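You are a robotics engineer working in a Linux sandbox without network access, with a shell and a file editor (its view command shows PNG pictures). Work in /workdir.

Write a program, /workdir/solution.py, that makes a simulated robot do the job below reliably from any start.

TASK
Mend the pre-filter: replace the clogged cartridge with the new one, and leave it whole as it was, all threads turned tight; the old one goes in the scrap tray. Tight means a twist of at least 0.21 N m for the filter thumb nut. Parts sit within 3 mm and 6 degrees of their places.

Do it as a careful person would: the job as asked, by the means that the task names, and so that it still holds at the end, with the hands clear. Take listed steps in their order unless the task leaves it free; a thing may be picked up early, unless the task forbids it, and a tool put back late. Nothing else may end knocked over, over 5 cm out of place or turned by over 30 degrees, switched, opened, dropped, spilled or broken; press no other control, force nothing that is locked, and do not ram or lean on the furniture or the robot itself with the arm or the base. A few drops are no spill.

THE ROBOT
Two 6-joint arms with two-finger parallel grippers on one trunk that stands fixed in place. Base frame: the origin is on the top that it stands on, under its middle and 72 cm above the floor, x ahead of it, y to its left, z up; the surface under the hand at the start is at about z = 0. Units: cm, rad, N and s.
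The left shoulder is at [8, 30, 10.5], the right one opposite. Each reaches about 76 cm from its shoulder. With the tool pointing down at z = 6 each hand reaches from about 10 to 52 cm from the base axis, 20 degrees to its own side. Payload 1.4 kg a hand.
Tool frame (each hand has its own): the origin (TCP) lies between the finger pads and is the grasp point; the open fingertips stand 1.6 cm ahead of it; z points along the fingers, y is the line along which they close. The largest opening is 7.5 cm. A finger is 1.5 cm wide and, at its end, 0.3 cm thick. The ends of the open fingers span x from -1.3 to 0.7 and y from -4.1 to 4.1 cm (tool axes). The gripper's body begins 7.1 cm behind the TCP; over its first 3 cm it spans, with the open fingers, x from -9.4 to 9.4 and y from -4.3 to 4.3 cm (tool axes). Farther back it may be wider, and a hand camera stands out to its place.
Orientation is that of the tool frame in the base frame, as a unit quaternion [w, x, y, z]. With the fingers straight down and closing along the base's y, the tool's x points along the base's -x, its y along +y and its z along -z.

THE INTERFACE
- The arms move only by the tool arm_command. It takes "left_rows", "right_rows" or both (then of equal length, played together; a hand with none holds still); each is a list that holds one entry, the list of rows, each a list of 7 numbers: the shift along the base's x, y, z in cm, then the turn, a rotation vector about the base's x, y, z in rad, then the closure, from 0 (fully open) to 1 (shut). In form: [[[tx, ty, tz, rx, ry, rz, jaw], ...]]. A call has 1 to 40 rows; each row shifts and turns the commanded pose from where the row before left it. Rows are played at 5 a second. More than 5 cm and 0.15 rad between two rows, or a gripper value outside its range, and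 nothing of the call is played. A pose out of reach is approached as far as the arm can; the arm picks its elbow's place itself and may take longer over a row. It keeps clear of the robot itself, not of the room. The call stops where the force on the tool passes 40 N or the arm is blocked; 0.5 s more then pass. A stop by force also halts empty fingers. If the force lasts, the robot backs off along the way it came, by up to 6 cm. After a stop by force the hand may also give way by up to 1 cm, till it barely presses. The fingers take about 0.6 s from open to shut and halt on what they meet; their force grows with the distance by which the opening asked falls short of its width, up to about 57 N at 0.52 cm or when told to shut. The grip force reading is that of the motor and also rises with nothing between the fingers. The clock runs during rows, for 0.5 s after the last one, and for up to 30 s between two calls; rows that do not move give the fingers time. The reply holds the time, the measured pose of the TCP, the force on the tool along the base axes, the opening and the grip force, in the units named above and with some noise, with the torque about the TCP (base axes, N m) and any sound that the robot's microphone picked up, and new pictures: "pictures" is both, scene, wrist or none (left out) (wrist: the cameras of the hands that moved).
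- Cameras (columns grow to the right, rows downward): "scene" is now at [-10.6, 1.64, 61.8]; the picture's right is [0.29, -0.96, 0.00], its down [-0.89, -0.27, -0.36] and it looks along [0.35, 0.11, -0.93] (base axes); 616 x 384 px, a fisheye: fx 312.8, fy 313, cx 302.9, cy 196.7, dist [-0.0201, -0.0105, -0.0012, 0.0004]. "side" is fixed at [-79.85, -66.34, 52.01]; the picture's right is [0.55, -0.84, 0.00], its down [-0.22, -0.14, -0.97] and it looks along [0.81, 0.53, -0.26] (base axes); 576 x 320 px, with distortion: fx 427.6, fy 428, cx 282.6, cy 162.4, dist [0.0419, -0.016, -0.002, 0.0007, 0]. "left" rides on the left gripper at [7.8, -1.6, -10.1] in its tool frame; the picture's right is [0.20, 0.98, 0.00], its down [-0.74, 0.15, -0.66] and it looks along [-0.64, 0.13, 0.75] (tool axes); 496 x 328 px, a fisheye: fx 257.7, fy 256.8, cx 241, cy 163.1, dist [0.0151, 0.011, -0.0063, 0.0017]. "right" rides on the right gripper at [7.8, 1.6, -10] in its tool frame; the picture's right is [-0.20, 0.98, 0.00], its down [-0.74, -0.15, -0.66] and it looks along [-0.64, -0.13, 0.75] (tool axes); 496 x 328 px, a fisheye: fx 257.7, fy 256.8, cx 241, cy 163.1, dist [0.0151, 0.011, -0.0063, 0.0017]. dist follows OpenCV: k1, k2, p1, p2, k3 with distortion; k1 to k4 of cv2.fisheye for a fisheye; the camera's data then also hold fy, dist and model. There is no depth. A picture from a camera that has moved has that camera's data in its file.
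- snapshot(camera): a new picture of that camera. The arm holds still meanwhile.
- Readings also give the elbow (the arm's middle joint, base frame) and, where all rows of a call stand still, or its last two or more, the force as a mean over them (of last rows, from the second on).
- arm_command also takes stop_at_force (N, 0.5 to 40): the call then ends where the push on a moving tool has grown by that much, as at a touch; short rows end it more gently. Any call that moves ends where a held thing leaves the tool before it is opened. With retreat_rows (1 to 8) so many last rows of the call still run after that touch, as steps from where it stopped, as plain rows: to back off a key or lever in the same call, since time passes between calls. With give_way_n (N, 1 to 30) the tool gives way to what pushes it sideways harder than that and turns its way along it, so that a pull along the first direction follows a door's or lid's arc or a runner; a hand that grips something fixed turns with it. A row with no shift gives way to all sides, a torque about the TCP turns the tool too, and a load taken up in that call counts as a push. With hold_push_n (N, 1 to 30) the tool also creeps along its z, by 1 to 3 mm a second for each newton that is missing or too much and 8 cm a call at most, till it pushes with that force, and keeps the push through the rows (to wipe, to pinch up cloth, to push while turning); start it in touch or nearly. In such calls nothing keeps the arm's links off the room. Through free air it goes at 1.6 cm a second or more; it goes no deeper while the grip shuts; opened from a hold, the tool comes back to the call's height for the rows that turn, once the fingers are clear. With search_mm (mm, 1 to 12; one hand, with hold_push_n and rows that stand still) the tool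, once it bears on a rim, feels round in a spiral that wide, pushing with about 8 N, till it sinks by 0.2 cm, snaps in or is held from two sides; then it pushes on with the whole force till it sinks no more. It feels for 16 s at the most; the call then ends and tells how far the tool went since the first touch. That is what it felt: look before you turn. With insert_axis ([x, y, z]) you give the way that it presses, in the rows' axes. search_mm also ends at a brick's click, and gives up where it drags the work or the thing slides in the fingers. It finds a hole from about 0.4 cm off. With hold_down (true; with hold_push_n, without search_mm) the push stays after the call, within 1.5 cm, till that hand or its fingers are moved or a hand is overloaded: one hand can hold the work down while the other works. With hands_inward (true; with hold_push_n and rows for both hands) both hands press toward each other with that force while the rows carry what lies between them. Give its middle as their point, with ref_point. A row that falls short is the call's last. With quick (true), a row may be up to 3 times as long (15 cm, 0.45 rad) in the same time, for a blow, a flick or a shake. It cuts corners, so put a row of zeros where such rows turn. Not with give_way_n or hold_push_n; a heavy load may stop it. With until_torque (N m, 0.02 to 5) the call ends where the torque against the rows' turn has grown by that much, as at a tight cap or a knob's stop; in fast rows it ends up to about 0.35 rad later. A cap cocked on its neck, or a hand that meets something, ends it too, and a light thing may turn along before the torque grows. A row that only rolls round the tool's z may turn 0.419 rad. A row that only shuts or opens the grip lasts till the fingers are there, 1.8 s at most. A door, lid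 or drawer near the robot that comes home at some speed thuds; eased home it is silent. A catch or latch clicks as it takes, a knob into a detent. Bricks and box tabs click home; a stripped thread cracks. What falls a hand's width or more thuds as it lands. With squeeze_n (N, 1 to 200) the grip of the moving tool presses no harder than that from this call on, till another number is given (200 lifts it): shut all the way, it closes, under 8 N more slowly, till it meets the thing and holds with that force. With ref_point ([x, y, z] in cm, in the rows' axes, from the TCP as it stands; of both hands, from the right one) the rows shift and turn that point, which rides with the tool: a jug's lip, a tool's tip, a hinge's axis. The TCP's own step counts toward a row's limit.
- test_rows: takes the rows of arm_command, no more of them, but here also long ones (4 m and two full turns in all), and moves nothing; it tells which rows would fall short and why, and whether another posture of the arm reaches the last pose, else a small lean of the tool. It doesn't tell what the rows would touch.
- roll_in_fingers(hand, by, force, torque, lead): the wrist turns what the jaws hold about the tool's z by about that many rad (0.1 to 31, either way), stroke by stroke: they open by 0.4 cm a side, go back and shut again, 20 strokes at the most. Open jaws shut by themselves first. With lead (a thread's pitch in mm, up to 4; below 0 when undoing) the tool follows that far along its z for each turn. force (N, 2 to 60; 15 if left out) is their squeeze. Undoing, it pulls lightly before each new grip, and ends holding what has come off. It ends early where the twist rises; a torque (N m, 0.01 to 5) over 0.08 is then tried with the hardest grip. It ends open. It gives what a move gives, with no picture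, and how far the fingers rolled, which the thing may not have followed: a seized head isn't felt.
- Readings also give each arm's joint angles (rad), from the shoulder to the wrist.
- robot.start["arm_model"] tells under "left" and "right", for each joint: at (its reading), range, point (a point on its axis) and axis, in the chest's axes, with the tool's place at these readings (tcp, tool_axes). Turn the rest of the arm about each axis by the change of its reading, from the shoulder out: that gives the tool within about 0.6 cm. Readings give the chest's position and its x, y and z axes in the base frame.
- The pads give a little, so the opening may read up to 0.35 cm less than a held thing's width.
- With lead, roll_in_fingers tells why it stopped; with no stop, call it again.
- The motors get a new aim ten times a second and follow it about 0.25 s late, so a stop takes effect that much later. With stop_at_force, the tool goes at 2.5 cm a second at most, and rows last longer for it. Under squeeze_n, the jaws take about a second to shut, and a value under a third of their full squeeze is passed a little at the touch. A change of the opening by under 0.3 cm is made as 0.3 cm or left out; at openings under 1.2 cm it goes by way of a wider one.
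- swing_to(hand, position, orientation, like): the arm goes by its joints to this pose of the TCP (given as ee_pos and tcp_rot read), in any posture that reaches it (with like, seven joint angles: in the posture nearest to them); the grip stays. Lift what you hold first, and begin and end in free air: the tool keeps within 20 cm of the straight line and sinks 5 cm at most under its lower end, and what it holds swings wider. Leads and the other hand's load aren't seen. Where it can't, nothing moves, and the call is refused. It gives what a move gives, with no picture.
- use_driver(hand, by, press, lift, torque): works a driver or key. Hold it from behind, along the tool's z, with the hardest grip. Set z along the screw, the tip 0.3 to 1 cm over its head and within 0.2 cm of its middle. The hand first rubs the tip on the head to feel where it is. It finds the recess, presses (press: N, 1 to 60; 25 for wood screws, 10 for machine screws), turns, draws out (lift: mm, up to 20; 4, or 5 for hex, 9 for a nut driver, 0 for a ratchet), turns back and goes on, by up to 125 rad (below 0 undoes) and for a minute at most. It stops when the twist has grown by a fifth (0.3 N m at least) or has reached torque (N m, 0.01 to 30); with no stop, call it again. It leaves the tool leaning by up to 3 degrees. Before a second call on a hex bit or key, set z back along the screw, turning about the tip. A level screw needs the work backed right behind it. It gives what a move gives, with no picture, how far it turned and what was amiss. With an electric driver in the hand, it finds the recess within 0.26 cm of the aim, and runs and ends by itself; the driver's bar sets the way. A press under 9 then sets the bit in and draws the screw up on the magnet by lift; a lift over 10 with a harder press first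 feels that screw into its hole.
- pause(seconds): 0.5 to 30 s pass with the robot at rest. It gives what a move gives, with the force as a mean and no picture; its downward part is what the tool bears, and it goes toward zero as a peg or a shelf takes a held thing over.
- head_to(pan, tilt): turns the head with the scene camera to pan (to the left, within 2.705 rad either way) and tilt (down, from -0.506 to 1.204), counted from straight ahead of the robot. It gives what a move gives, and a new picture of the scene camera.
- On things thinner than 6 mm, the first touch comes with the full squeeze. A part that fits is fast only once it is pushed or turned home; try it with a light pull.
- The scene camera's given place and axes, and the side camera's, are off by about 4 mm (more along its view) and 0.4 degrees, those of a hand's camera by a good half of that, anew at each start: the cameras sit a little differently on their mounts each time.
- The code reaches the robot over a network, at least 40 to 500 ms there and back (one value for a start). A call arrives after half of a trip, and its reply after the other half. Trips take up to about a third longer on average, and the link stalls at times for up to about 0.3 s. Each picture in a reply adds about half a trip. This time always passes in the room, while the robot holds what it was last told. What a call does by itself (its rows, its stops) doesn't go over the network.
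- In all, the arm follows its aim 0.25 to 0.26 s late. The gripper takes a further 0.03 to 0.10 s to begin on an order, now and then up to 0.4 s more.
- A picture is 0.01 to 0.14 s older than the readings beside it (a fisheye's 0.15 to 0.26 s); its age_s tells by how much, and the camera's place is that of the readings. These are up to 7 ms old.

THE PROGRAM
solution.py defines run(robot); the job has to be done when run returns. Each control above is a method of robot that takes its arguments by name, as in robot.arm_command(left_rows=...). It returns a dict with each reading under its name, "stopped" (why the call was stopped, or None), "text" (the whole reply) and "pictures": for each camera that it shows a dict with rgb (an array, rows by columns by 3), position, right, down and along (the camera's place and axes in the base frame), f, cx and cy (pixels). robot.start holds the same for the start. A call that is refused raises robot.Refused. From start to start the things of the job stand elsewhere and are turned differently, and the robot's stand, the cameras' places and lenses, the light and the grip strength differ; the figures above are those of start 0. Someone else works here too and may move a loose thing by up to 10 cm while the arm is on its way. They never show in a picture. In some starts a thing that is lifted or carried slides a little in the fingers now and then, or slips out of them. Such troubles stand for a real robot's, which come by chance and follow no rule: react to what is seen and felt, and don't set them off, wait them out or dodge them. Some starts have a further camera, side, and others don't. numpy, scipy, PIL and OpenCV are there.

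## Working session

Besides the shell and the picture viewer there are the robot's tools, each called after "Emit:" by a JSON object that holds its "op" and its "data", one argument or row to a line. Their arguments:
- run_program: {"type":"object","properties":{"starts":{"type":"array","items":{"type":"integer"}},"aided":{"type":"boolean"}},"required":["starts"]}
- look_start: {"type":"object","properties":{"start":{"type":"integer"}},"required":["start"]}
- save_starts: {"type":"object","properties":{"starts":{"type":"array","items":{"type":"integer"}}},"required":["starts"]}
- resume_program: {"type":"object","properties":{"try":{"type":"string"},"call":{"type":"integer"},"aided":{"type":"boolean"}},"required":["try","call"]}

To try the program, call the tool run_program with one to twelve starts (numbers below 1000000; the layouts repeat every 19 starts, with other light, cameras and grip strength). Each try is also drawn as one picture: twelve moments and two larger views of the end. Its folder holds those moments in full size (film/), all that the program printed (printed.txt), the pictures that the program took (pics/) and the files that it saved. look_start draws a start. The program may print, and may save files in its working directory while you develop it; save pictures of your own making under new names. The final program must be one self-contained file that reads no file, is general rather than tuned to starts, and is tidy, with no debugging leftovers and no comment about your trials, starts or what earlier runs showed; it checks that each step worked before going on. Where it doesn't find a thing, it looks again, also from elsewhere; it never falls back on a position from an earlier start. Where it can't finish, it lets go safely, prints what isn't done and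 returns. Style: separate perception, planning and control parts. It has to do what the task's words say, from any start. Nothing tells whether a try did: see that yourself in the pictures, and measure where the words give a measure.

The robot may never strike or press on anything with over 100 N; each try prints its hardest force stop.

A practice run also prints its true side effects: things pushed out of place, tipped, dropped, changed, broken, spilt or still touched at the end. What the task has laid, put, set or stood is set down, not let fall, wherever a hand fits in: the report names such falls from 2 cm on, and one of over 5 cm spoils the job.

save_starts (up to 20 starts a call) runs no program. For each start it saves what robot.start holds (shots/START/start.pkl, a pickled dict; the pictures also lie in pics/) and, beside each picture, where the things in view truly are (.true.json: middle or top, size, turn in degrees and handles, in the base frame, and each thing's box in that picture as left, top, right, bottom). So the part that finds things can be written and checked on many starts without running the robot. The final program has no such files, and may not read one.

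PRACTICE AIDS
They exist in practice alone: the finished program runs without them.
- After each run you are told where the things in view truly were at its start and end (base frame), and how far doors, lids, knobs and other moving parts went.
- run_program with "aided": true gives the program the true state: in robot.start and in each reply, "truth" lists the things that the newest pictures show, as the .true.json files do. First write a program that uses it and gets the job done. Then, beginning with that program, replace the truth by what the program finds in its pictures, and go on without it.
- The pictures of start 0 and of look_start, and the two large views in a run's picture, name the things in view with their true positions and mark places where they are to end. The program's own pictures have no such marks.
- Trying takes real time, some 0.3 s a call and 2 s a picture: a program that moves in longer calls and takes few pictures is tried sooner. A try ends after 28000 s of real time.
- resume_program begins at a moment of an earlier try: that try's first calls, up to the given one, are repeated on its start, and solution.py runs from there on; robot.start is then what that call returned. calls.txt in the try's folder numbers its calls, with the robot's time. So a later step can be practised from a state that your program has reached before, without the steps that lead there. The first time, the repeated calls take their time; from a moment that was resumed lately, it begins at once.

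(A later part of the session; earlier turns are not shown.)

View /workdir/tmp/a.png

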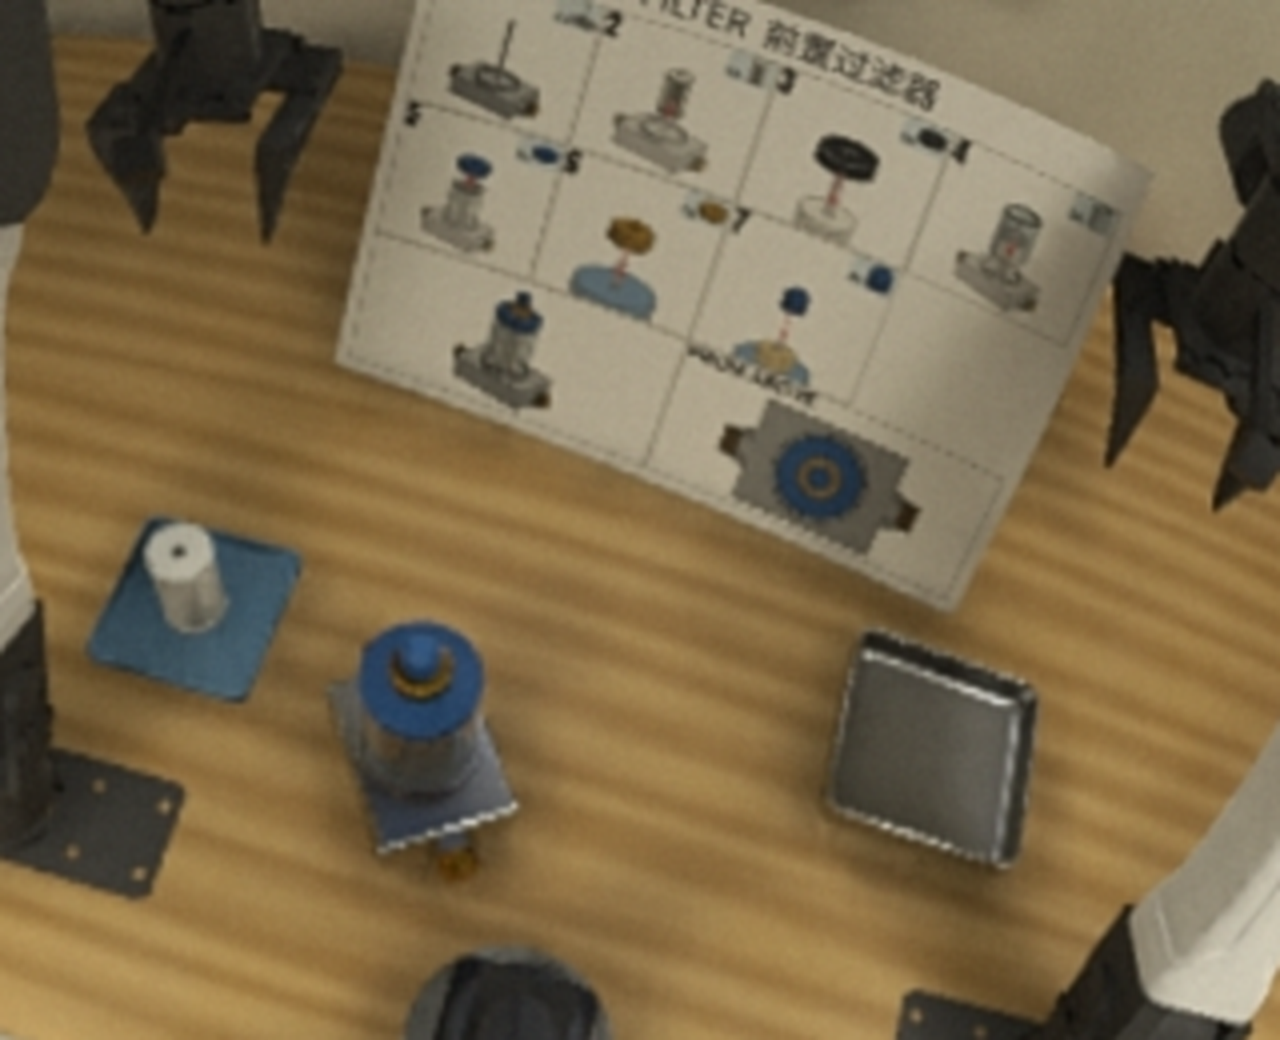

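View /workdir/tmp/b.png

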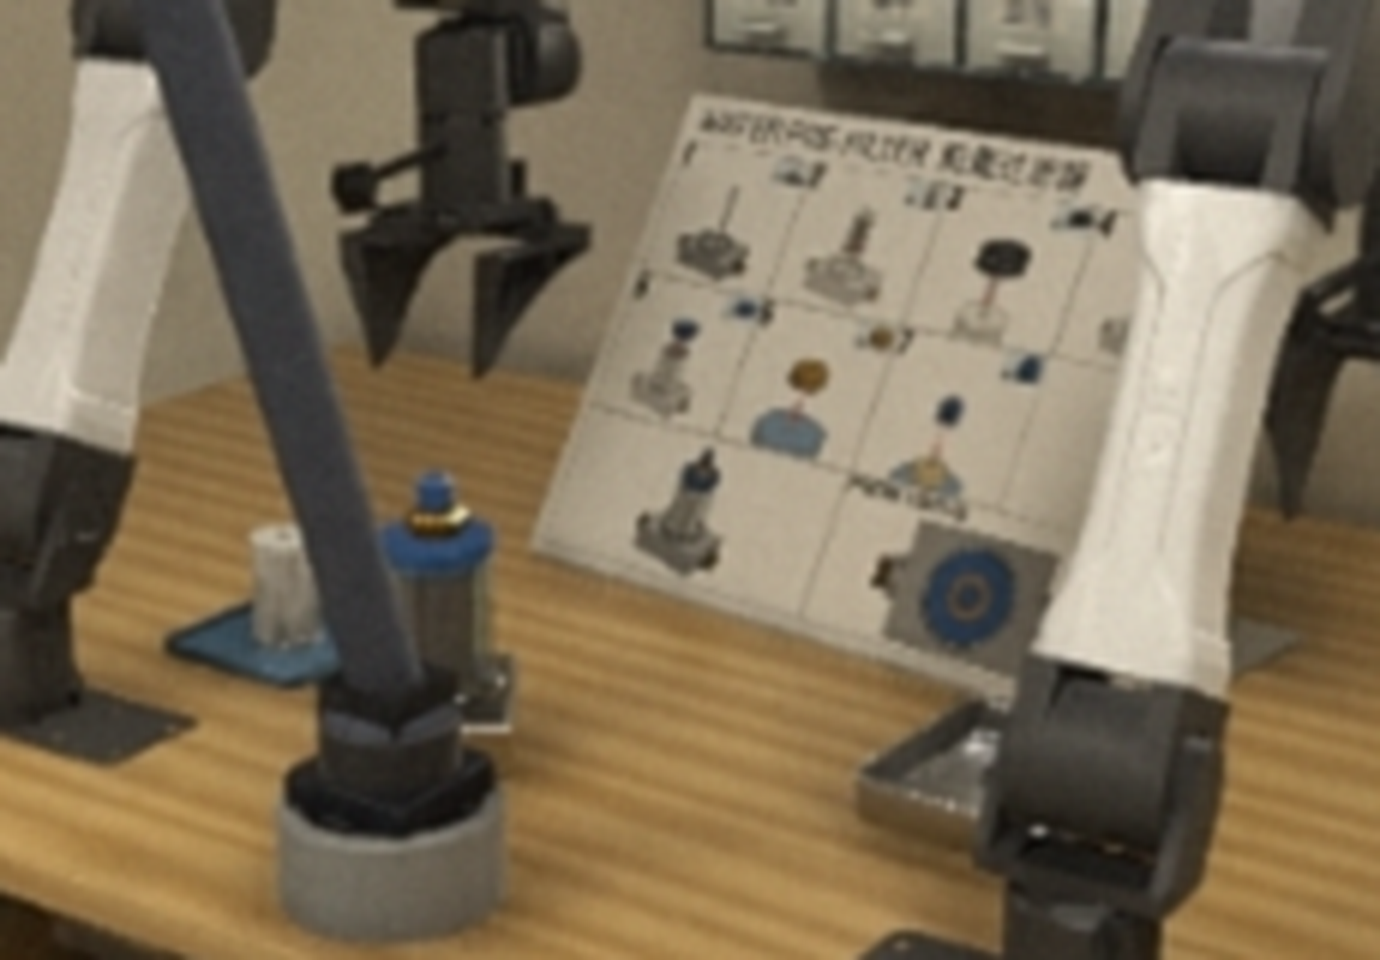

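```bash
cd /workdir && python3 -c "
import json,pickle
import numpy as np
for s in range(19):
    T={}
    for c in ['scene','left','right','side']:
        try: t=json.load(open(f'shots/{s}/pics/000_{c}.true.json'))['things']
        except Exception as e: continue
        for x in t:
            if 'centre' in x: T[x['name']]=x
    st=pickle.load(open(f'shots/{s}/start.pkl','rb'))
    def g(n):
        x=T.get(n); return (x['centre'][:2],x.get('yaw')) if x else None
    print(s,'base',g('water filter base'),'new',g('new cartridge'),'btray',g('blue cartridge tray'),'scrap',g('scrap tray'),'leaf',g('water filter leaflet'))
    print('    L',st['left_ee_pos'],'R',st['right_ee_pos'],st['head pan, tilt'],list(st['pictures']),st['pictures']['scene']['position'], [n for n in T if n not in ('water filter base','new cartridge','blue cartridge tray','scrap tray','water filter leaflet','filter barrel','filter cover','filter thumb nut','rod cap','clogged cartridge') and 'drawer' not in n])
"
python3 -c "
from PIL import Image
for k,rng in enumerate([range(0,6),range(6,12),range(12,19)]):
    W=Image.new('RGB',(616*3,384*3 if k==2 else 384*2))
    for i,s in enumerate(rng):
        W.paste(Image.open(f'/workdir/shots/{s}/pics/000_scene.png'),(616*(i%3),384*(i//3)))
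    W.save(f'/workdir/tmp/m{k}.png')
"
```

```text
0 base ([14.1, 8.5], -145.0) new ([19.8, 23.6], -91.0) btray ([19.8, 23.6], -91.0) scrap ([22.9, -19.2], -92.0) leaf ([45.7, -0.5], -99.0)
    L [39.75, 29.42, 11.79] R [39.8, -29.48, 12.54] [0.295, 1.201] ['scene', 'right', 'left', 'side'] [-10.6    1.64  61.8 ] ['massager frame', 'toothbrush station base']
1 base ([19.3, -18.1], -123.0) new ([18.0, 4.0], -109.0) btray ([18.0, 4.0], -109.0) scrap ([20.5, -40.0], -90.0) leaf ([41.0, -20.2], -93.0)
    L [39.77, 29.44, 12.08] R [30.56, -29.5, 12.74] [-0.677, 1.07] ['scene', 'right', 'left', 'side'] [-10.89  -4.12  62.59] []
2 base ([17.2, 9.6], -61.0) new ([20.5, 30.0], -90.0) btray ([20.5, 30.0], -90.0) scrap ([20.5, -20.0], -90.0) leaf ([47.5, 0.4], -85.0)
    L [39.83, 29.43, 11.65] R [39.83, -29.45, 12.45] [0.161, 1.182] ['scene', 'right', 'left', 'side'] [-10.3    0.92  61.91] ['massager frame', 'toothbrush station base']
3 base ([15.3, 9.9], -104.0) new ([20.4, 29.9], -89.0) btray ([20.4, 29.9], -89.0) scrap ([21.6, -19.4], -93.0) leaf ([45.0, 0.5], -107.0)
    L [39.73, 29.43, 11.82] R [39.75, -29.43, 12.57] [-0.19, 0.969] ['scene', 'right', 'left', 'side'] [-8.81 -1.38 63.17] []
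4 base ([24.0, 31.3], 154.0) new ([12.1, 5.8], 77.0) btray ([12.1, 5.8], 77.0) scrap ([9.5, 50.0], 90.0) leaf None
    L [39.76, 29.42, 13.06] R [39.76, -29.44, 12.62] [0.949, 1.133] ['scene', 'right', 'left', 'side'] [-12.43   4.99  62.2 ] []
5 base ([11.4, 2.6], -101.0) new ([18.2, 23.5], -88.0) btray ([18.2, 23.5], -88.0) scrap ([20.9, -18.6], -89.0) leaf ([47.2, 3.0], -99.0)
    L [39.68, 29.35, 11.91] R [39.7, -29.4, 12.49] [-0.171, 1.201] ['scene', 'right', 'left', 'side'] [-10.44  -0.96  61.8 ] ['cartridge seal']
6 base ([9.6, 14.1], -82.0) new ([19.8, 29.8], -89.0) btray ([19.8, 29.8], -89.0) scrap ([23.0, -18.9], -87.0) leaf ([48.1, -5.1], -92.0)
    L [39.77, 29.44, 12.66] R [30.6, -29.43, 12.48] [0.183, 1.178] ['scene', 'right', 'left', 'side'] [-10.29   1.06  61.93] ['massager frame', 'toothbrush station base']
7 base ([18.2, -4.3], -136.0) new ([16.5, 19.3], -82.0) btray ([16.5, 19.3], -82.0) scrap ([21.7, -24.3], -85.0) leaf ([42.1, -5.6], -94.0)
    L [39.74, 29.44, 11.11] R [30.54, -29.46, 12.81] [0.127, 1.201] ['scene', 'right', 'left', 'side'] [-10.41   0.71  61.8 ] []
8 base ([15.7, 12.7], -52.0) new ([20.2, 29.4], -91.0) btray ([20.2, 29.4], -91.0) scrap ([20.5, -20.0], -90.0) leaf ([44.2, 0.4], -107.0)
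    L [39.79, 29.43, 11.8] R [39.85, -29.44, 12.54] [0.131, 1.201] ['scene', 'right', 'left', 'side'] [-10.41   0.73  61.8 ] ['cartridge seal']
9 base ([15.4, 13.5], -53.0) new ([19.6, 39.1], -100.0) btray ([19.6, 39.1], -100.0) scrap ([21.6, -9.1], -84.0) leaf ([48.1, 6.7], -71.0)
    L [30.61, 29.45, 14.08] R [39.68, -29.4, 12.55] [0.515, 0.747] ['scene', 'right', 'left', 'side'] [-8.69  4.13 65.04] ['cartridge seal', 'massager frame']
10 base ([15.0, 17.7], -21.0) new ([17.8, 44.0], -71.0) btray ([17.8, 44.0], -71.0) scrap ([20.5, 0.0], -90.0) leaf ([41.9, 23.2], -81.0)
    L [30.57, 29.45, 14.14] R [39.75, -29.48, 12.73] [0.34, 0.805] ['scene', 'right', 'left', 'side'] [-8.34  2.72 64.55] []
11 base ([18.5, 1.8], -95.0) new ([19.9, 19.7], -91.0) btray ([19.9, 19.7], -91.0) scrap ([25.8, -28.5], -99.0) leaf ([49.1, -12.3], -89.0)
    L [39.51, 29.38, 12.19] R [38.74, -22.0, 12.82] [-0.318, 1.115] ['scene', 'right', 'left', 'side'] [-10.05  -1.96  62.31] ['cartridge seal']
12 base ([19.6, 11.3], -74.0) new ([19.9, 30.2], -92.0) btray ([19.9, 30.2], -92.0) scrap ([20.5, -20.0], -90.0) leaf ([41.1, 4.8], -92.0)
    L [30.61, 29.43, 12.06] R [39.73, -29.42, 12.47] [0.258, 1.201] ['scene', 'right', 'left', 'side'] [-10.55   1.44  61.8 ] ['cartridge seal', 'rechargeable battery']
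13 base ([16.0, 5.7], -77.0) new ([18.8, 24.6], -93.0) btray ([18.8, 24.6], -93.0) scrap ([20.5, -20.0], -90.0) leaf ([44.1, -0.7], -78.0)
    L [39.77, 29.35, 11.71] R [39.77, -29.4, 12.48] [0.41, 0.883] ['scene', 'right', 'left', 'side'] [-8.92  3.09 63.93] ['white linen tray']
14 base ([13.1, 10.6], -21.0) new ([14.7, 40.3], -88.0) btray ([14.7, 40.3], -88.0) scrap ([15.5, -10.0], -90.0) leaf ([42.8, 8.7], -80.0)
    L [30.62, 29.42, 13.87] R [39.86, -29.43, 12.5] [0.239, 0.871] ['scene', 'right', 'left', 'side'] [-8.43  1.85 64.04] []
15 base ([17.0, -8.5], -74.0) new ([20.5, 25.0], -90.0) btray ([20.5, 25.0], -90.0) scrap ([21.9, -24.4], -87.0) leaf ([44.8, -5.1], -91.0)
    L [39.76, 29.43, 11.89] R [30.64, -29.51, 12.65] [0.264, 0.843] ['scene', 'right', 'left', 'side'] [-8.33  2.06 64.26] []
16 base ([17.3, 2.4], -62.0) new ([19.7, 25.1], -93.0) btray ([19.7, 25.1], -93.0) scrap ([23.2, -24.4], -86.0) leaf ([46.1, -3.3], -78.0)
    L [39.75, 29.34, 11.75] R [39.76, -29.45, 12.53] [-0.044, 0.998] ['scene', 'right', 'left', 'side'] [-8.97 -0.31 63.08] []
17 base ([18.7, 2.7], -75.0) new ([20.5, 30.0], -90.0) btray ([20.5, 30.0], -90.0) scrap ([20.5, -20.0], -90.0) leaf ([44.6, 1.2], -94.0)
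    L [39.7, 29.41, 10.67] R [39.81, -29.36, 12.46] [0.141, 1.161] ['scene', 'right', 'left', 'side'] [-9.99  0.86 61.69] ['rechargeable battery']
18 base ([13.2, 10.5], -106.0) new ([20.5, 30.0], -90.0) btray ([20.5, 30.0], -90.0) scrap ([25.5, -21.6], -88.0) leaf ([46.9, -1.1], -87.0)
    L [39.79, 29.35, 11.67] R [39.83, -29.44, 12.48] [0.051, 1.201] ['scene', 'right', 'left', 'side'] [-10.38   0.28  61.8 ] ['cartridge seal', 'massager frame']
```

View /workdir/tmp/m0.png

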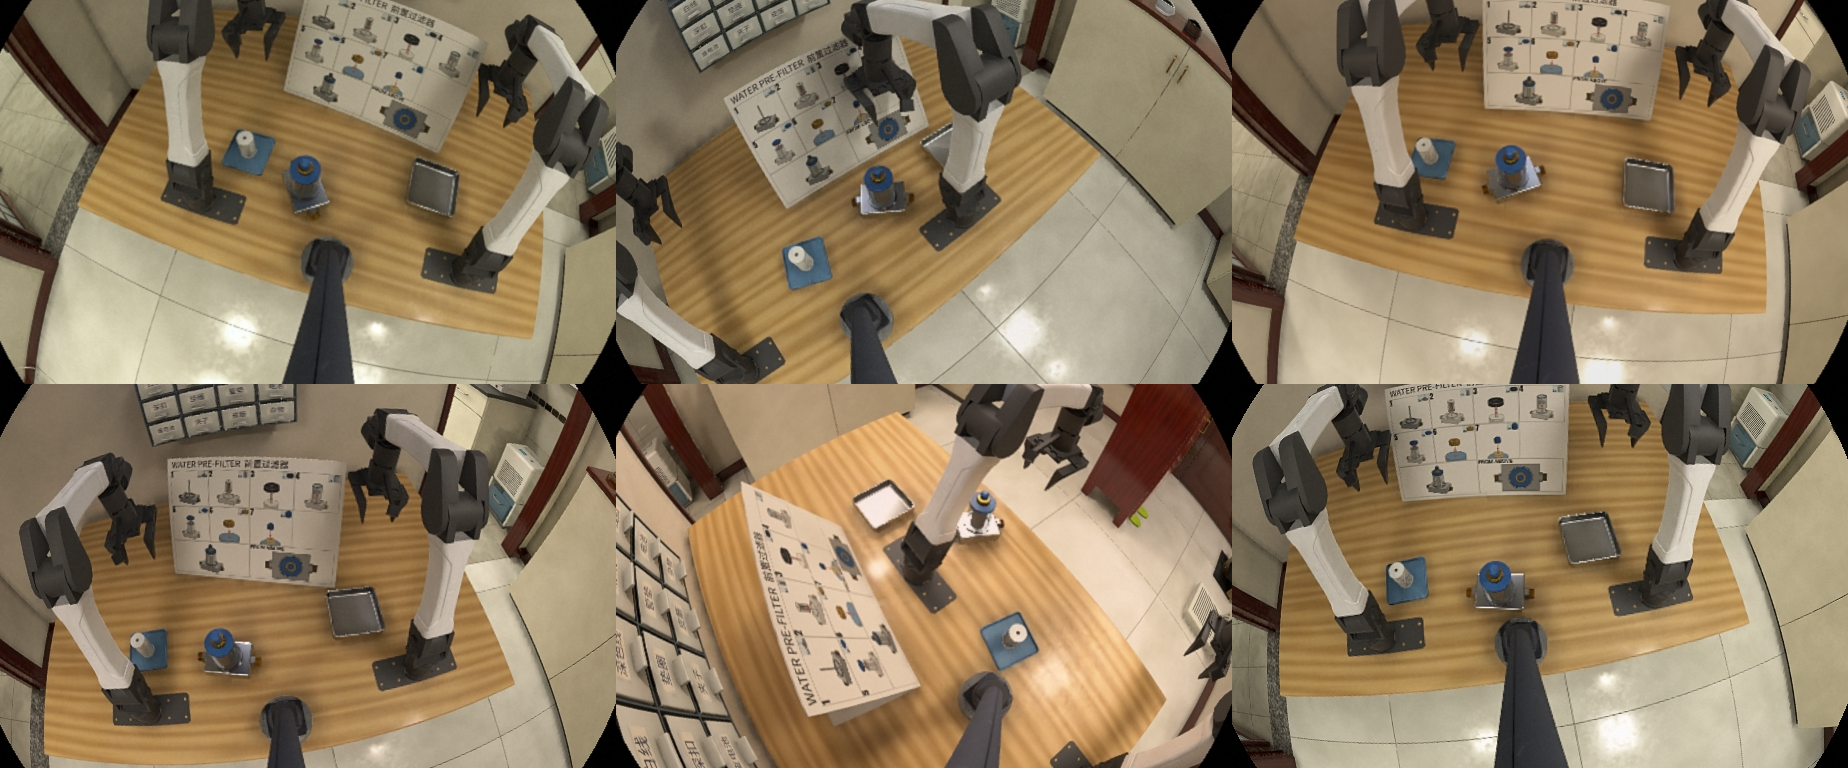

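View /workdir/tmp/m1.png

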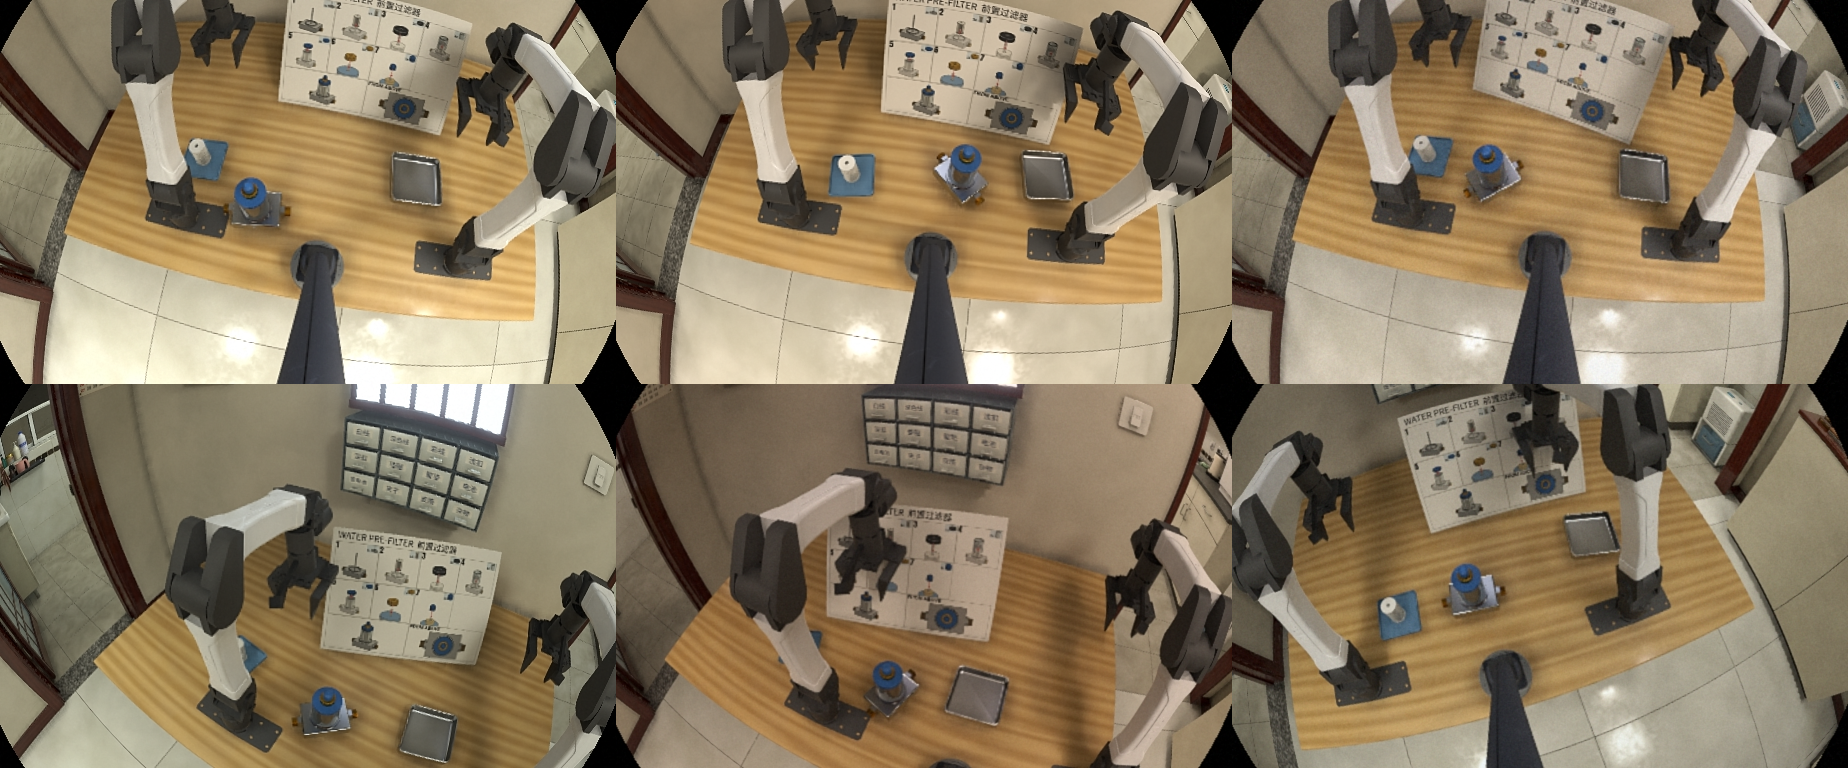

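View /workdir/tmp/m2.png

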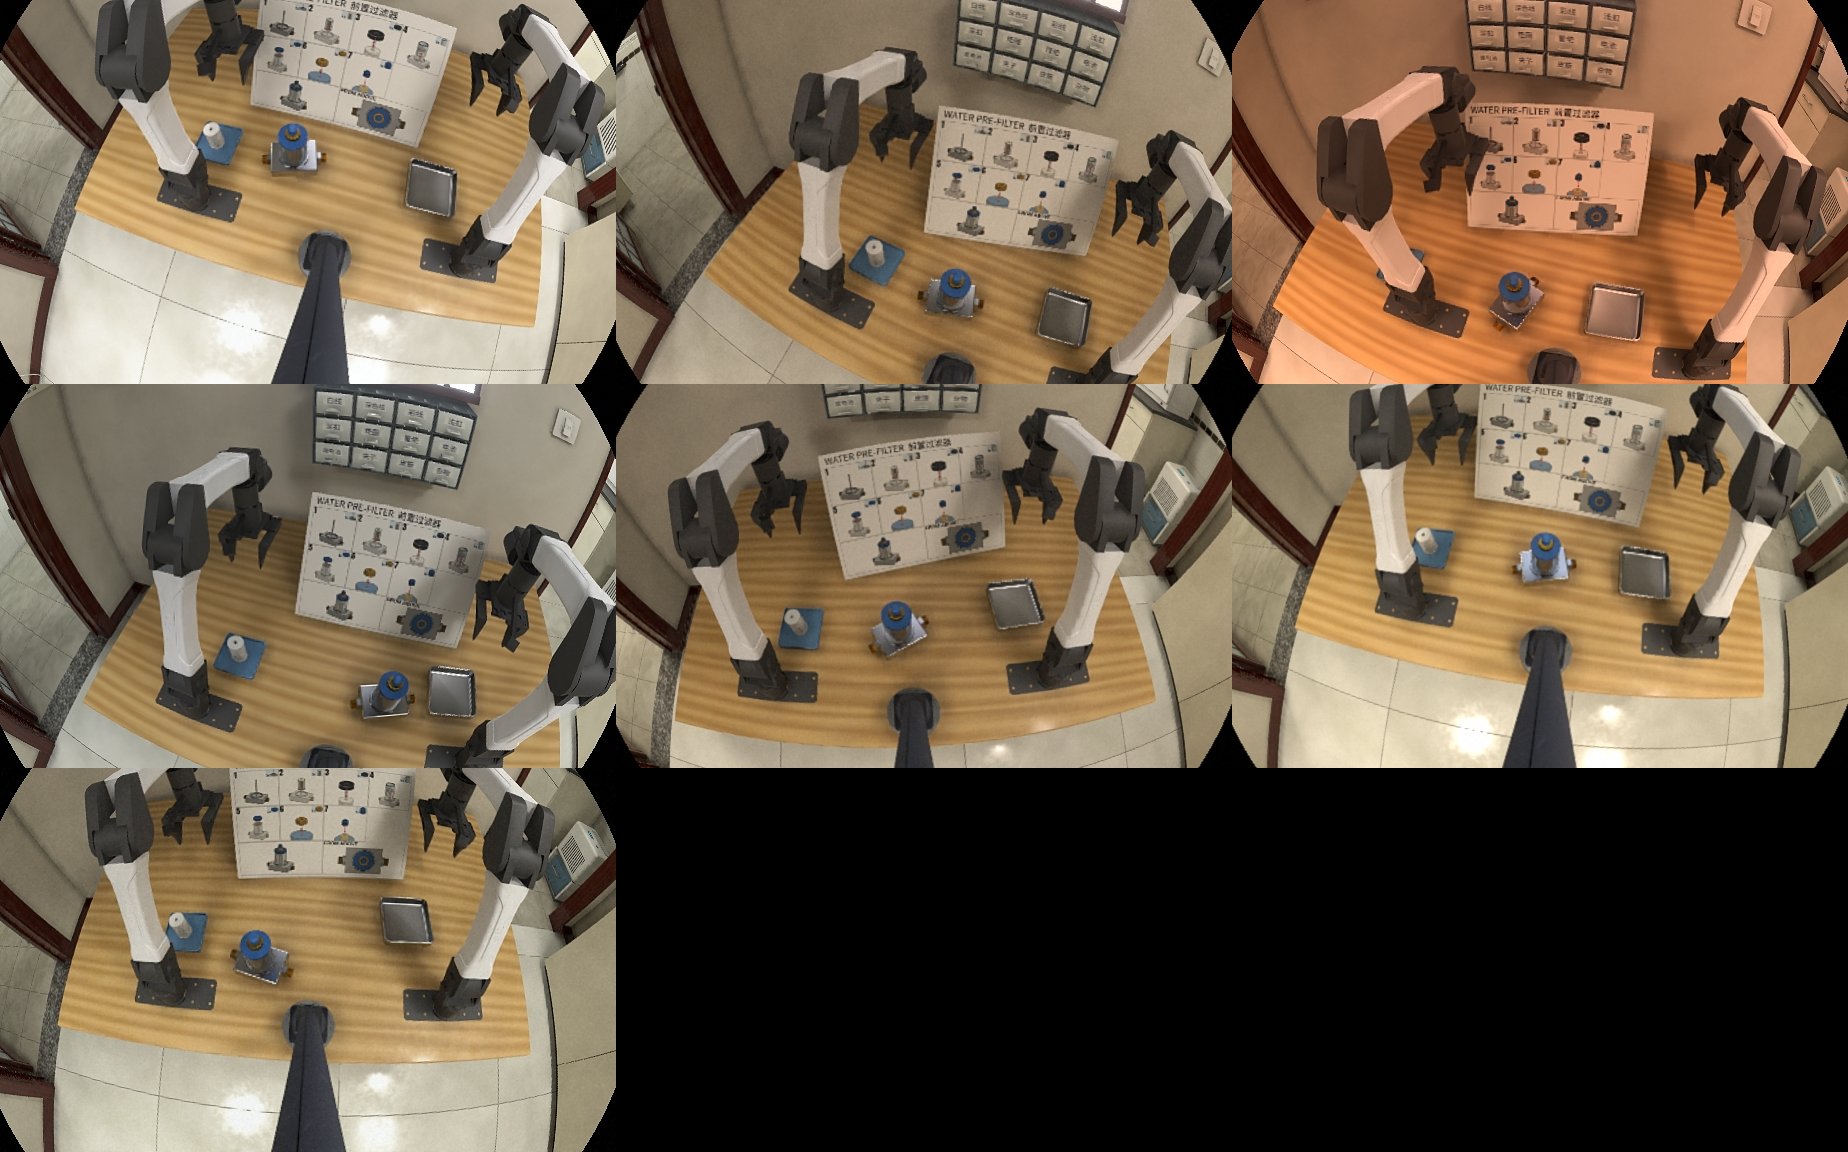

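```bash
mkdir -p /workdir/dev && cd /workdir/dev && cat > kin.py <<'EOF'
import numpy as np
from scipy.spatial.transform import Rotation as Rot
IDX=[0,1,3,4,5,6]
class Kin:
    def __init__(s, model, chest):
        s.at=np.array(model['at'])[IDX]; s.rng=np.array(model['range'])[IDX]
        s.pt=np.array(model['point'])[IDX]+chest; ax=np.array(model['axis'])[IDX]; s.ax=ax/np.linalg.norm(ax,axis=1)[:,None]
        s.tcp=np.array(model['tcp'])+chest
        s.R0=Rot.from_matrix(np.array(model['tool_axes']).T).as_matrix()
    def chain(s,q):
        R=np.eye(3); t=np.zeros(3); P=[];A=[]
        for i in range(6):
            P.append(R@s.pt[i]+t); A.append(R@s.ax[i])
            Ri=Rot.from_rotvec(s.ax[i]*(q[i]-s.at[i])).as_matrix()
            t=t+R@(s.pt[i]-Ri@s.pt[i]); R=R@Ri
        return R@s.tcp+t, R@s.R0, np.array(P), np.array(A)
    def fk(s,q): return s.chain(q)[:2]
    def ik(s,p,R,q0=None,it=60):
        q=np.array(s.at if q0 is None else q0,float)
        for _ in range(it):
            pp,RR,P,A=s.chain(q)
            e=np.r_[p-pp,20*Rot.from_matrix(R@RR.T).as_rotvec()]
            if np.linalg.norm(e)<1e-3: break
            J=np.vstack([np.cross(A,pp-P).T,20*A.T])
            dq=np.linalg.solve(J.T@J+0.5*np.eye(6),J.T@e)
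            q=q+dq*min(1,0.4/np.abs(dq).max())
        return q,np.linalg.norm(e),np.min(np.minimum(q-s.rng[:,0],s.rng[:,1]-q))
DOWN=np.diag([-1.,1,-1])
def tool(yaw,pitch=0):
    return Rot.from_euler('z',yaw).as_matrix()@Rot.from_euler('y',-pitch).as_matrix()@DOWN
EOF
python3 -c "
from kin import *
import pickle
s=pickle.load(open('../shots/0/start.pkl','rb'))
k=Kin(s['arm_model']['left'],np.array(s['chest position']))
print(k.fk(np.array(s['left_joint angles'])[IDX]))
for pitch in [0,10,20,30,45,60,90]:
  print('pitch',pitch)
  for r in [10,12,14,16,18,20,24,28,32,36,40,45,50,55]:
    ok=[z for z in np.arange(1,30,0.5) if (lambda a:a[1]<0.01 and a[2]>0)(k.ik(np.array([6+r,30,z]),tool(0,np.radians(pitch))))]
    print('  r',r,(min(ok),max(ok)) if ok else None,end=';')
  print()
"
for s in 1 4 9; do python3 -c "
import pickle
s=pickle.load(open('../shots/$s/start.pkl','rb'))
print(s['arm_model']['left'])
for c,p in s['pictures'].items(): print(c,{a:(b if a!='rgb' else b.shape) for a,b in p.items() if a in ('f','cx','cy','dist','rgb','model')})
"; done
```

```text
(array([39.78878106, 29.45623293, 11.84936582]), array([[-0.99999684, -0.00207507, -0.00142189],
       [-0.00206234,  0.99995829, -0.00889735],
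       [ 0.0014403 , -0.00889439, -0.99995941]]))
pitch 0
  r 10 (np.float64(1.0), np.float64(14.5));  r 12 (np.float64(1.0), np.float64(15.5));  r 14 (np.float64(1.0), np.float64(16.5));  r 16 (np.float64(1.0), np.float64(17.0));  r 18 (np.float64(1.0), np.float64(17.5));  r 20 (np.float64(1.0), np.float64(17.5));  r 24 (np.float64(1.0), np.float64(17.5));  r 28 (np.float64(1.0), np.float64(17.0));  r 32 (np.float64(1.0), np.float64(16.0));  r 36 (np.float64(1.0), np.float64(14.0));  r 40 (np.float64(1.0), np.float64(11.0));  r 45 (np.float64(1.0), np.float64(5.0));  r 50 None;  r 55 None;
pitch 10
  r 10 (np.float64(1.0), np.float64(16.5));  r 12 (np.float64(1.0), np.float64(18.0));  r 14 (np.float64(1.0), np.float64(19.0));  r 16 (np.float64(1.0), np.float64(20.0));  r 18 (np.float64(1.0), np.float64(20.5));  r 20 (np.float64(1.0), np.float64(21.0));  r 24 (np.float64(1.0), np.float64(21.5));  r 28 (np.float64(1.0), np.float64(21.5));  r 32 (np.float64(1.0), np.float64(20.5));  r 36 (np.float64(1.0), np.float64(19.5));  r 40 (np.float64(1.0), np.float64(17.0));  r 45 (np.float64(1.0), np.float64(12.5));  r 50 (np.float64(1.0), np.float64(4.5));  r 55 None;
pitch 20
  r 10 (np.float64(1.0), np.float64(19.0));  r 12 (np.float64(1.0), np.float64(21.0));  r 14 (np.float64(1.0), np.float64(22.0));  r 16 (np.float64(1.0), np.float64(23.0));  r 18 (np.float64(1.0), np.float64(24.0));  r 20 (np.float64(1.0), np.float64(25.0));  r 24 (np.float64(1.0), np.float64(25.5));  r 28 (np.float64(1.0), np.float64(26.0));  r 32 (np.float64(1.0), np.float64(25.5));  r 36 (np.float64(1.0), np.float64(24.5));  r 40 (np.float64(1.0), np.float64(22.5));  r 45 (np.float64(1.0), np.float64(19.5));  r 50 (np.float64(1.0), np.float64(13.5));  r 55 (np.float64(1.0), np.float64(3.0));
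pitch 30
  r 10 (np.float64(1.0), np.float64(22.5));  r 12 (np.float64(1.0), np.float64(24.0));  r 14 (np.float64(1.0), np.float64(26.0));  r 16 (np.float64(1.0), np.float64(27.0));  r 18 (np.float64(1.0), np.float64(28.0));  r 20 (np.float64(1.0), np.float64(29.0));  r 24 (np.float64(1.0), np.float64(29.5));  r 28 (np.float64(1.0), np.float64(29.5));  r 32 (np.float64(1.0), np.float64(29.5));  r 36 (np.float64(1.0), np.float64(29.5));  r 40 (np.float64(1.0), np.float64(28.0));  r 45 (np.float64(1.0), np.float64(25.0));  r 50 (np.float64(1.0), np.float64(20.0));  r 55 (np.float64(1.0), np.float64(13.0));
pitch 45
  r 10 (np.float64(6.5), np.float64(29.0));  r 12 (np.float64(3.0), np.float64(29.5));  r 14 (np.float64(1.0), np.float64(29.5));  r 16 (np.float64(1.0), np.float64(29.5));  r 18 (np.float64(1.0), np.float64(29.5));  r 20 (np.float64(1.0), np.float64(29.5));  r 24 (np.float64(1.0), np.float64(29.5));  r 28 (np.float64(1.0), np.float64(29.5));  r 32 (np.float64(1.0), np.float64(29.5));  r 36 (np.float64(1.0), np.float64(29.5));  r 40 (np.float64(1.0), np.float64(29.5));  r 45 (np.float64(1.0), np.float64(29.5));  r 50 (np.float64(1.0), np.float64(29.0));  r 55 (np.float64(1.0), np.float64(24.0));
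pitch 60
  r 10 (np.float64(15.5), np.float64(29.5));  r 12 (np.float64(14.0), np.float64(29.5));  r 14 (np.float64(11.5), np.float64(29.5));  r 16 (np.float64(8.5), np.float64(29.5));  r 18 (np.float64(4.5), np.float64(29.5));  r 20 (np.float64(3.5), np.float64(29.5));  r 24 (np.float64(2.5), np.float64(29.5));  r 28 (np.float64(1.0), np.float64(29.5));  r 32 (np.float64(1.0), np.float64(29.5));  r 36 (np.float64(1.0), np.float64(29.5));  r 40 (np.float64(1.0), np.float64(29.5));  r 45 (np.float64(1.0), np.float64(29.5));  r 50 (np.float64(1.0), np.float64(29.5));  r 55 (np.float64(1.0), np.float64(29.5));
pitch 90
  r 10 None;  r 12 (np.float64(29.5), np.float64(29.5));  r 14 (np.float64(28.0), np.float64(29.5));  r 16 (np.float64(26.5), np.float64(29.5));  r 18 (np.float64(24.5), np.float64(29.5));  r 20 (np.float64(22.0), np.float64(29.5));  r 24 (np.float64(14.5), np.float64(29.5));  r 28 (np.float64(14.5), np.float64(29.5));  r 32 (np.float64(12.5), np.float64(29.5));  r 36 (np.float64(8.5), np.float64(29.5));  r 40 (np.float64(7.5), np.float64(29.5));  r 45 (np.float64(5.5), np.float64(29.5));  r 50 (np.float64(2.0), np.float64(29.5));  r 55 (np.float64(1.0), np.float64(29.5));
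{'at': [0.0089, 0.43319, 0.0, 1.31319, 1.39888, 1.55928, 0.01309], 'range': [[-2.58309, 3.01942], [-1.53589, 2.05949], [0.0, 0.0], [0.03491, 3.05433], [-1.53589, 1.53589], [0.03491, 3.10669], [-2.05949, 2.05949]], 'point': [[6.0, 30.0, -4.09], [8.0, 29.98, 0.0], [8.0, 29.98, 0.0], [19.08, 29.88, 23.96], [44.25, 29.66, 25.59], [48.18, 29.63, 18.18], [44.21, 29.62, 14.66]], 'axis': [[0.0, 0.0, -1.0], [0.0088, 1.0, 0.0], [0.0, 0.0, 0.0], [0.0088, 1.0, 0.0], [0.0088, 1.0, 0.0], [1.0, -0.0088, -0.0037], [0.0038, 0.0114, 0.9999]], 'slides': [False, False, False, False, False, False, False], 'tcp': [39.76, 29.45, 1.58], 'tool_axes': [[-1.0, -0.0043, 0.0038], [-0.0043, 0.9999, -0.0114], [-0.0038, -0.0114, -0.9999]]}
scene {'f': 312.8, 'cx': 302.9, 'cy': 196.7, 'dist': array([-0.0201, -0.0105, -0.0012,  0.0004]), 'model': 'fisheye', 'rgb': (384, 616, 3)}
right {'f': 257.7, 'cx': 241.0, 'cy': 163.1, 'dist': array([ 0.0151,  0.011 , -0.0063,  0.0017]), 'model': 'fisheye', 'rgb': (328, 496, 3)}
left {'f': 257.7, 'cx': 241.0, 'cy': 163.1, 'dist': array([ 0.0151,  0.011 , -0.0063,  0.0017]), 'model': 'fisheye', 'rgb': (328, 496, 3)}
side {'f': 427.6, 'cx': 282.6, 'cy': 162.4, 'dist': array([ 0.0419, -0.016 , -0.002 ,  0.0007,  0.    ]), 'model': 'radial', 'rgb': (320, 576, 3)}
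{'at': [0.01082, 0.4379, 0.0, 1.26781, 1.44025, 1.56172, 0.01466], 'range': [[-2.58309, 3.01942], [-1.53589, 2.05949], [0.0, 0.0], [0.03491, 3.05433], [-1.53589, 1.53589], [0.03491, 3.10669], [-2.05949, 2.05949]], 'point': [[6.0, 30.0, -4.09], [8.0, 29.98, 0.0], [8.0, 29.98, 0.0], [19.2, 29.85, 23.91], [44.28, 29.58, 26.56], [48.2, 29.54, 19.14], [44.23, 29.55, 15.63]], 'axis': [[0.0, 0.0, -1.0], [0.0109, 0.9999, 0.0], [0.0, 0.0, 0.0], [0.0109, 0.9999, 0.0], [0.0109, 0.9999, 0.0], [0.9999, -0.0109, -0.0044], [0.0045, 0.0091, 0.9999]], 'slides': [False, False, False, False, False, False, False], 'tcp': [39.77, 29.42, 2.55], 'tool_axes': [[-1.0, -0.0039, 0.0046], [-0.0039, 1.0, -0.009], [-0.0045, -0.0091, -0.9999]]}
scene {'f': 312.8, 'cx': 302.9, 'cy': 196.7, 'dist': array([-0.0201, -0.0105, -0.0012,  0.0004]), 'model': 'fisheye', 'rgb': (384, 616, 3)}
right {'f': 257.7, 'cx': 241.0, 'cy': 163.1, 'dist': array([ 0.0151,  0.011 , -0.0063,  0.0017]), 'model': 'fisheye', 'rgb': (328, 496, 3)}
left {'f': 257.7, 'cx': 241.0, 'cy': 163.1, 'dist': array([ 0.0151,  0.011 , -0.0063,  0.0017]), 'model': 'fisheye', 'rgb': (328, 496, 3)}
side {'f': 426.6, 'cx': 282.6, 'cy': 162.4, 'dist': array([ 0.0419, -0.016 , -0.002 ,  0.0007,  0.    ]), 'model': 'radial', 'rgb': (320, 576, 3)}
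{'at': [0.011, 0.07121, 0.0, 1.69018, 1.3823, 1.55771, 0.01588], 'range': [[-2.58309, 3.01942], [-1.53589, 2.05949], [0.0, 0.0], [0.03491, 3.05433], [-1.53589, 1.53589], [0.03491, 3.10669], [-2.05949, 2.05949]], 'point': [[6.0, 30.0, -4.09], [8.0, 29.98, 0.0], [8.0, 29.98, 0.0], [9.88, 29.95, 26.34], [35.07, 29.68, 27.59], [39.0, 29.64, 20.18], [35.05, 29.63, 16.66]], 'axis': [[0.0, 0.0, -1.0], [0.011, 0.9999, 0.0], [0.0, 0.0, 0.0], [0.011, 0.9999, 0.0], [0.011, 0.9999, 0.0], [0.9999, -0.011, -0.0021], [0.0022, 0.013, 0.9999]], 'slides': [False, False, False, False, False, False, False], 'tcp': [30.62, 29.44, 3.57], 'tool_axes': [[-1.0, -0.0048, 0.0023], [-0.0048, 0.9999, -0.013], [-0.0022, -0.013, -0.9999]]}
scene {'f': 312.8, 'cx': 302.9, 'cy': 196.7, 'dist': array([-0.0201, -0.0105, -0.0012,  0.0004]), 'model': 'fisheye', 'rgb': (384, 616, 3)}
right {'f': 257.7, 'cx': 241.0, 'cy': 163.1, 'dist': array([ 0.0151,  0.011 , -0.0063,  0.0017]), 'model': 'fisheye', 'rgb': (328, 496, 3)}
left {'f': 257.7, 'cx': 241.0, 'cy': 163.1, 'dist': array([ 0.0151,  0.011 , -0.0063,  0.0017]), 'model': 'fisheye', 'rgb': (328, 496, 3)}
side {'f': 427.6, 'cx': 282.6, 'cy': 162.4, 'dist': array([ 0.0419, -0.016 , -0.002 ,  0.0007,  0.    ]), 'model': 'radial', 'rgb': (320, 576, 3)}
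```

```bash
cd /workdir && cat > solution.py <<'EOF'
import numpy as np, pickle, os, sys, time
from scipy.spatial.transform import Rotation as Rot
DOWN=np.diag([-1.,1,-1])
def tool(yaw,pitch=0):
    return Rot.from_euler('z',yaw).as_matrix()@Rot.from_euler('y',-pitch).as_matrix()@DOWN
def q2R(q): return Rot.from_quat([q[1],q[2],q[3],q[0]]).as_matrix()
def run(robot):
    print(os.getcwd(), os.path.exists('/workdir/dev/kin.py'), sys.version, [a for a in dir(robot) if not a.startswith('_')])
    log=[]
    st=robot.start
    T={x['name']:x for x in st['truth'] if 'centre' in x} if isinstance(st['truth'],list) else st['truth']
    print(st['truth'])
    c=np.array(T['filter cover']['centre'])
    state={'p':np.array(st['left_ee_pos']),'R':q2R(st['left_tcp_rot'])}
    def go(p,R,jaw=0,pic='wrist'):
        d=np.array(p)-state['p']; w=Rot.from_matrix(R@state['R'].T).as_rotvec()
        n=int(max(1,np.ceil(np.linalg.norm(d)/2.5),np.ceil(np.linalg.norm(w)/0.12)))
        rows=[[*(d/n),*(w/n),jaw]]*n+[[0,0,0,0,0,0,jaw]]*2
        t=time.time()
        kw={'pictures':pic} if pic else {}
        r=robot.arm_command(left_rows=[[[float(x) for x in a] for a in rows]],**kw)
        state['p']=np.array(p,float); state['R']=R
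        print('goal',np.round(p,2),'err',np.round(np.array(r['left_ee_pos'])-p,2),np.round(np.degrees(Rot.from_matrix(q2R(r['left_tcp_rot'])@R.T).as_rotvec()),2),'F',r['left_contact_force'],r['stopped'],r['time'],round(time.time()-t,1))
        log.append(r)
        return r
    r=go([30,29.5,22],tool(0,0.4),pic=None)
    print(r['text'])
    print(r.keys())
    az=np.arctan2(c[1]-30,c[0]-6); u=np.array([np.cos(az),np.sin(az),0]); o=np.array([c[0],c[1],0])
    go(o+[0,0,22],tool(az,0.4),pic='both')
    go(o+[0,0,17],tool(az,0.0))
    go(o+[0,0,16.5]-3*u,tool(az,0.0))
    go(o+[0,0,17]-2*u,tool(az,0.35))
    go(o+[0,0,14]-5*u,tool(az,0.35))
    go(o+[0,0,10]-7*u,tool(az,0.35))
    go(o+[0,0,16]-3*u,tool(az,0.7))
    go(o+[0,0,17],tool(az,0.0))
    go(o+[0,0,17],tool(az+0.9,0.0))
    go(o+[0,0,17],tool(az-0.9,0.0))
    go(o+[0,0,17],tool(az,0.0),jaw=0.6)
    go(o+[0,0,17],tool(az,0.0),jaw=1)
    go([24,20,24],tool(-0.5,0.5),jaw=0)
    go([33,8,23],tool(-0.4,0.5),jaw=0)
    go([19,25,12],tool(0,0.2),jaw=0,pic='both')
    pickle.dump(log,open('log.pkl','wb'))
EOF
```

```text
(no output)
```

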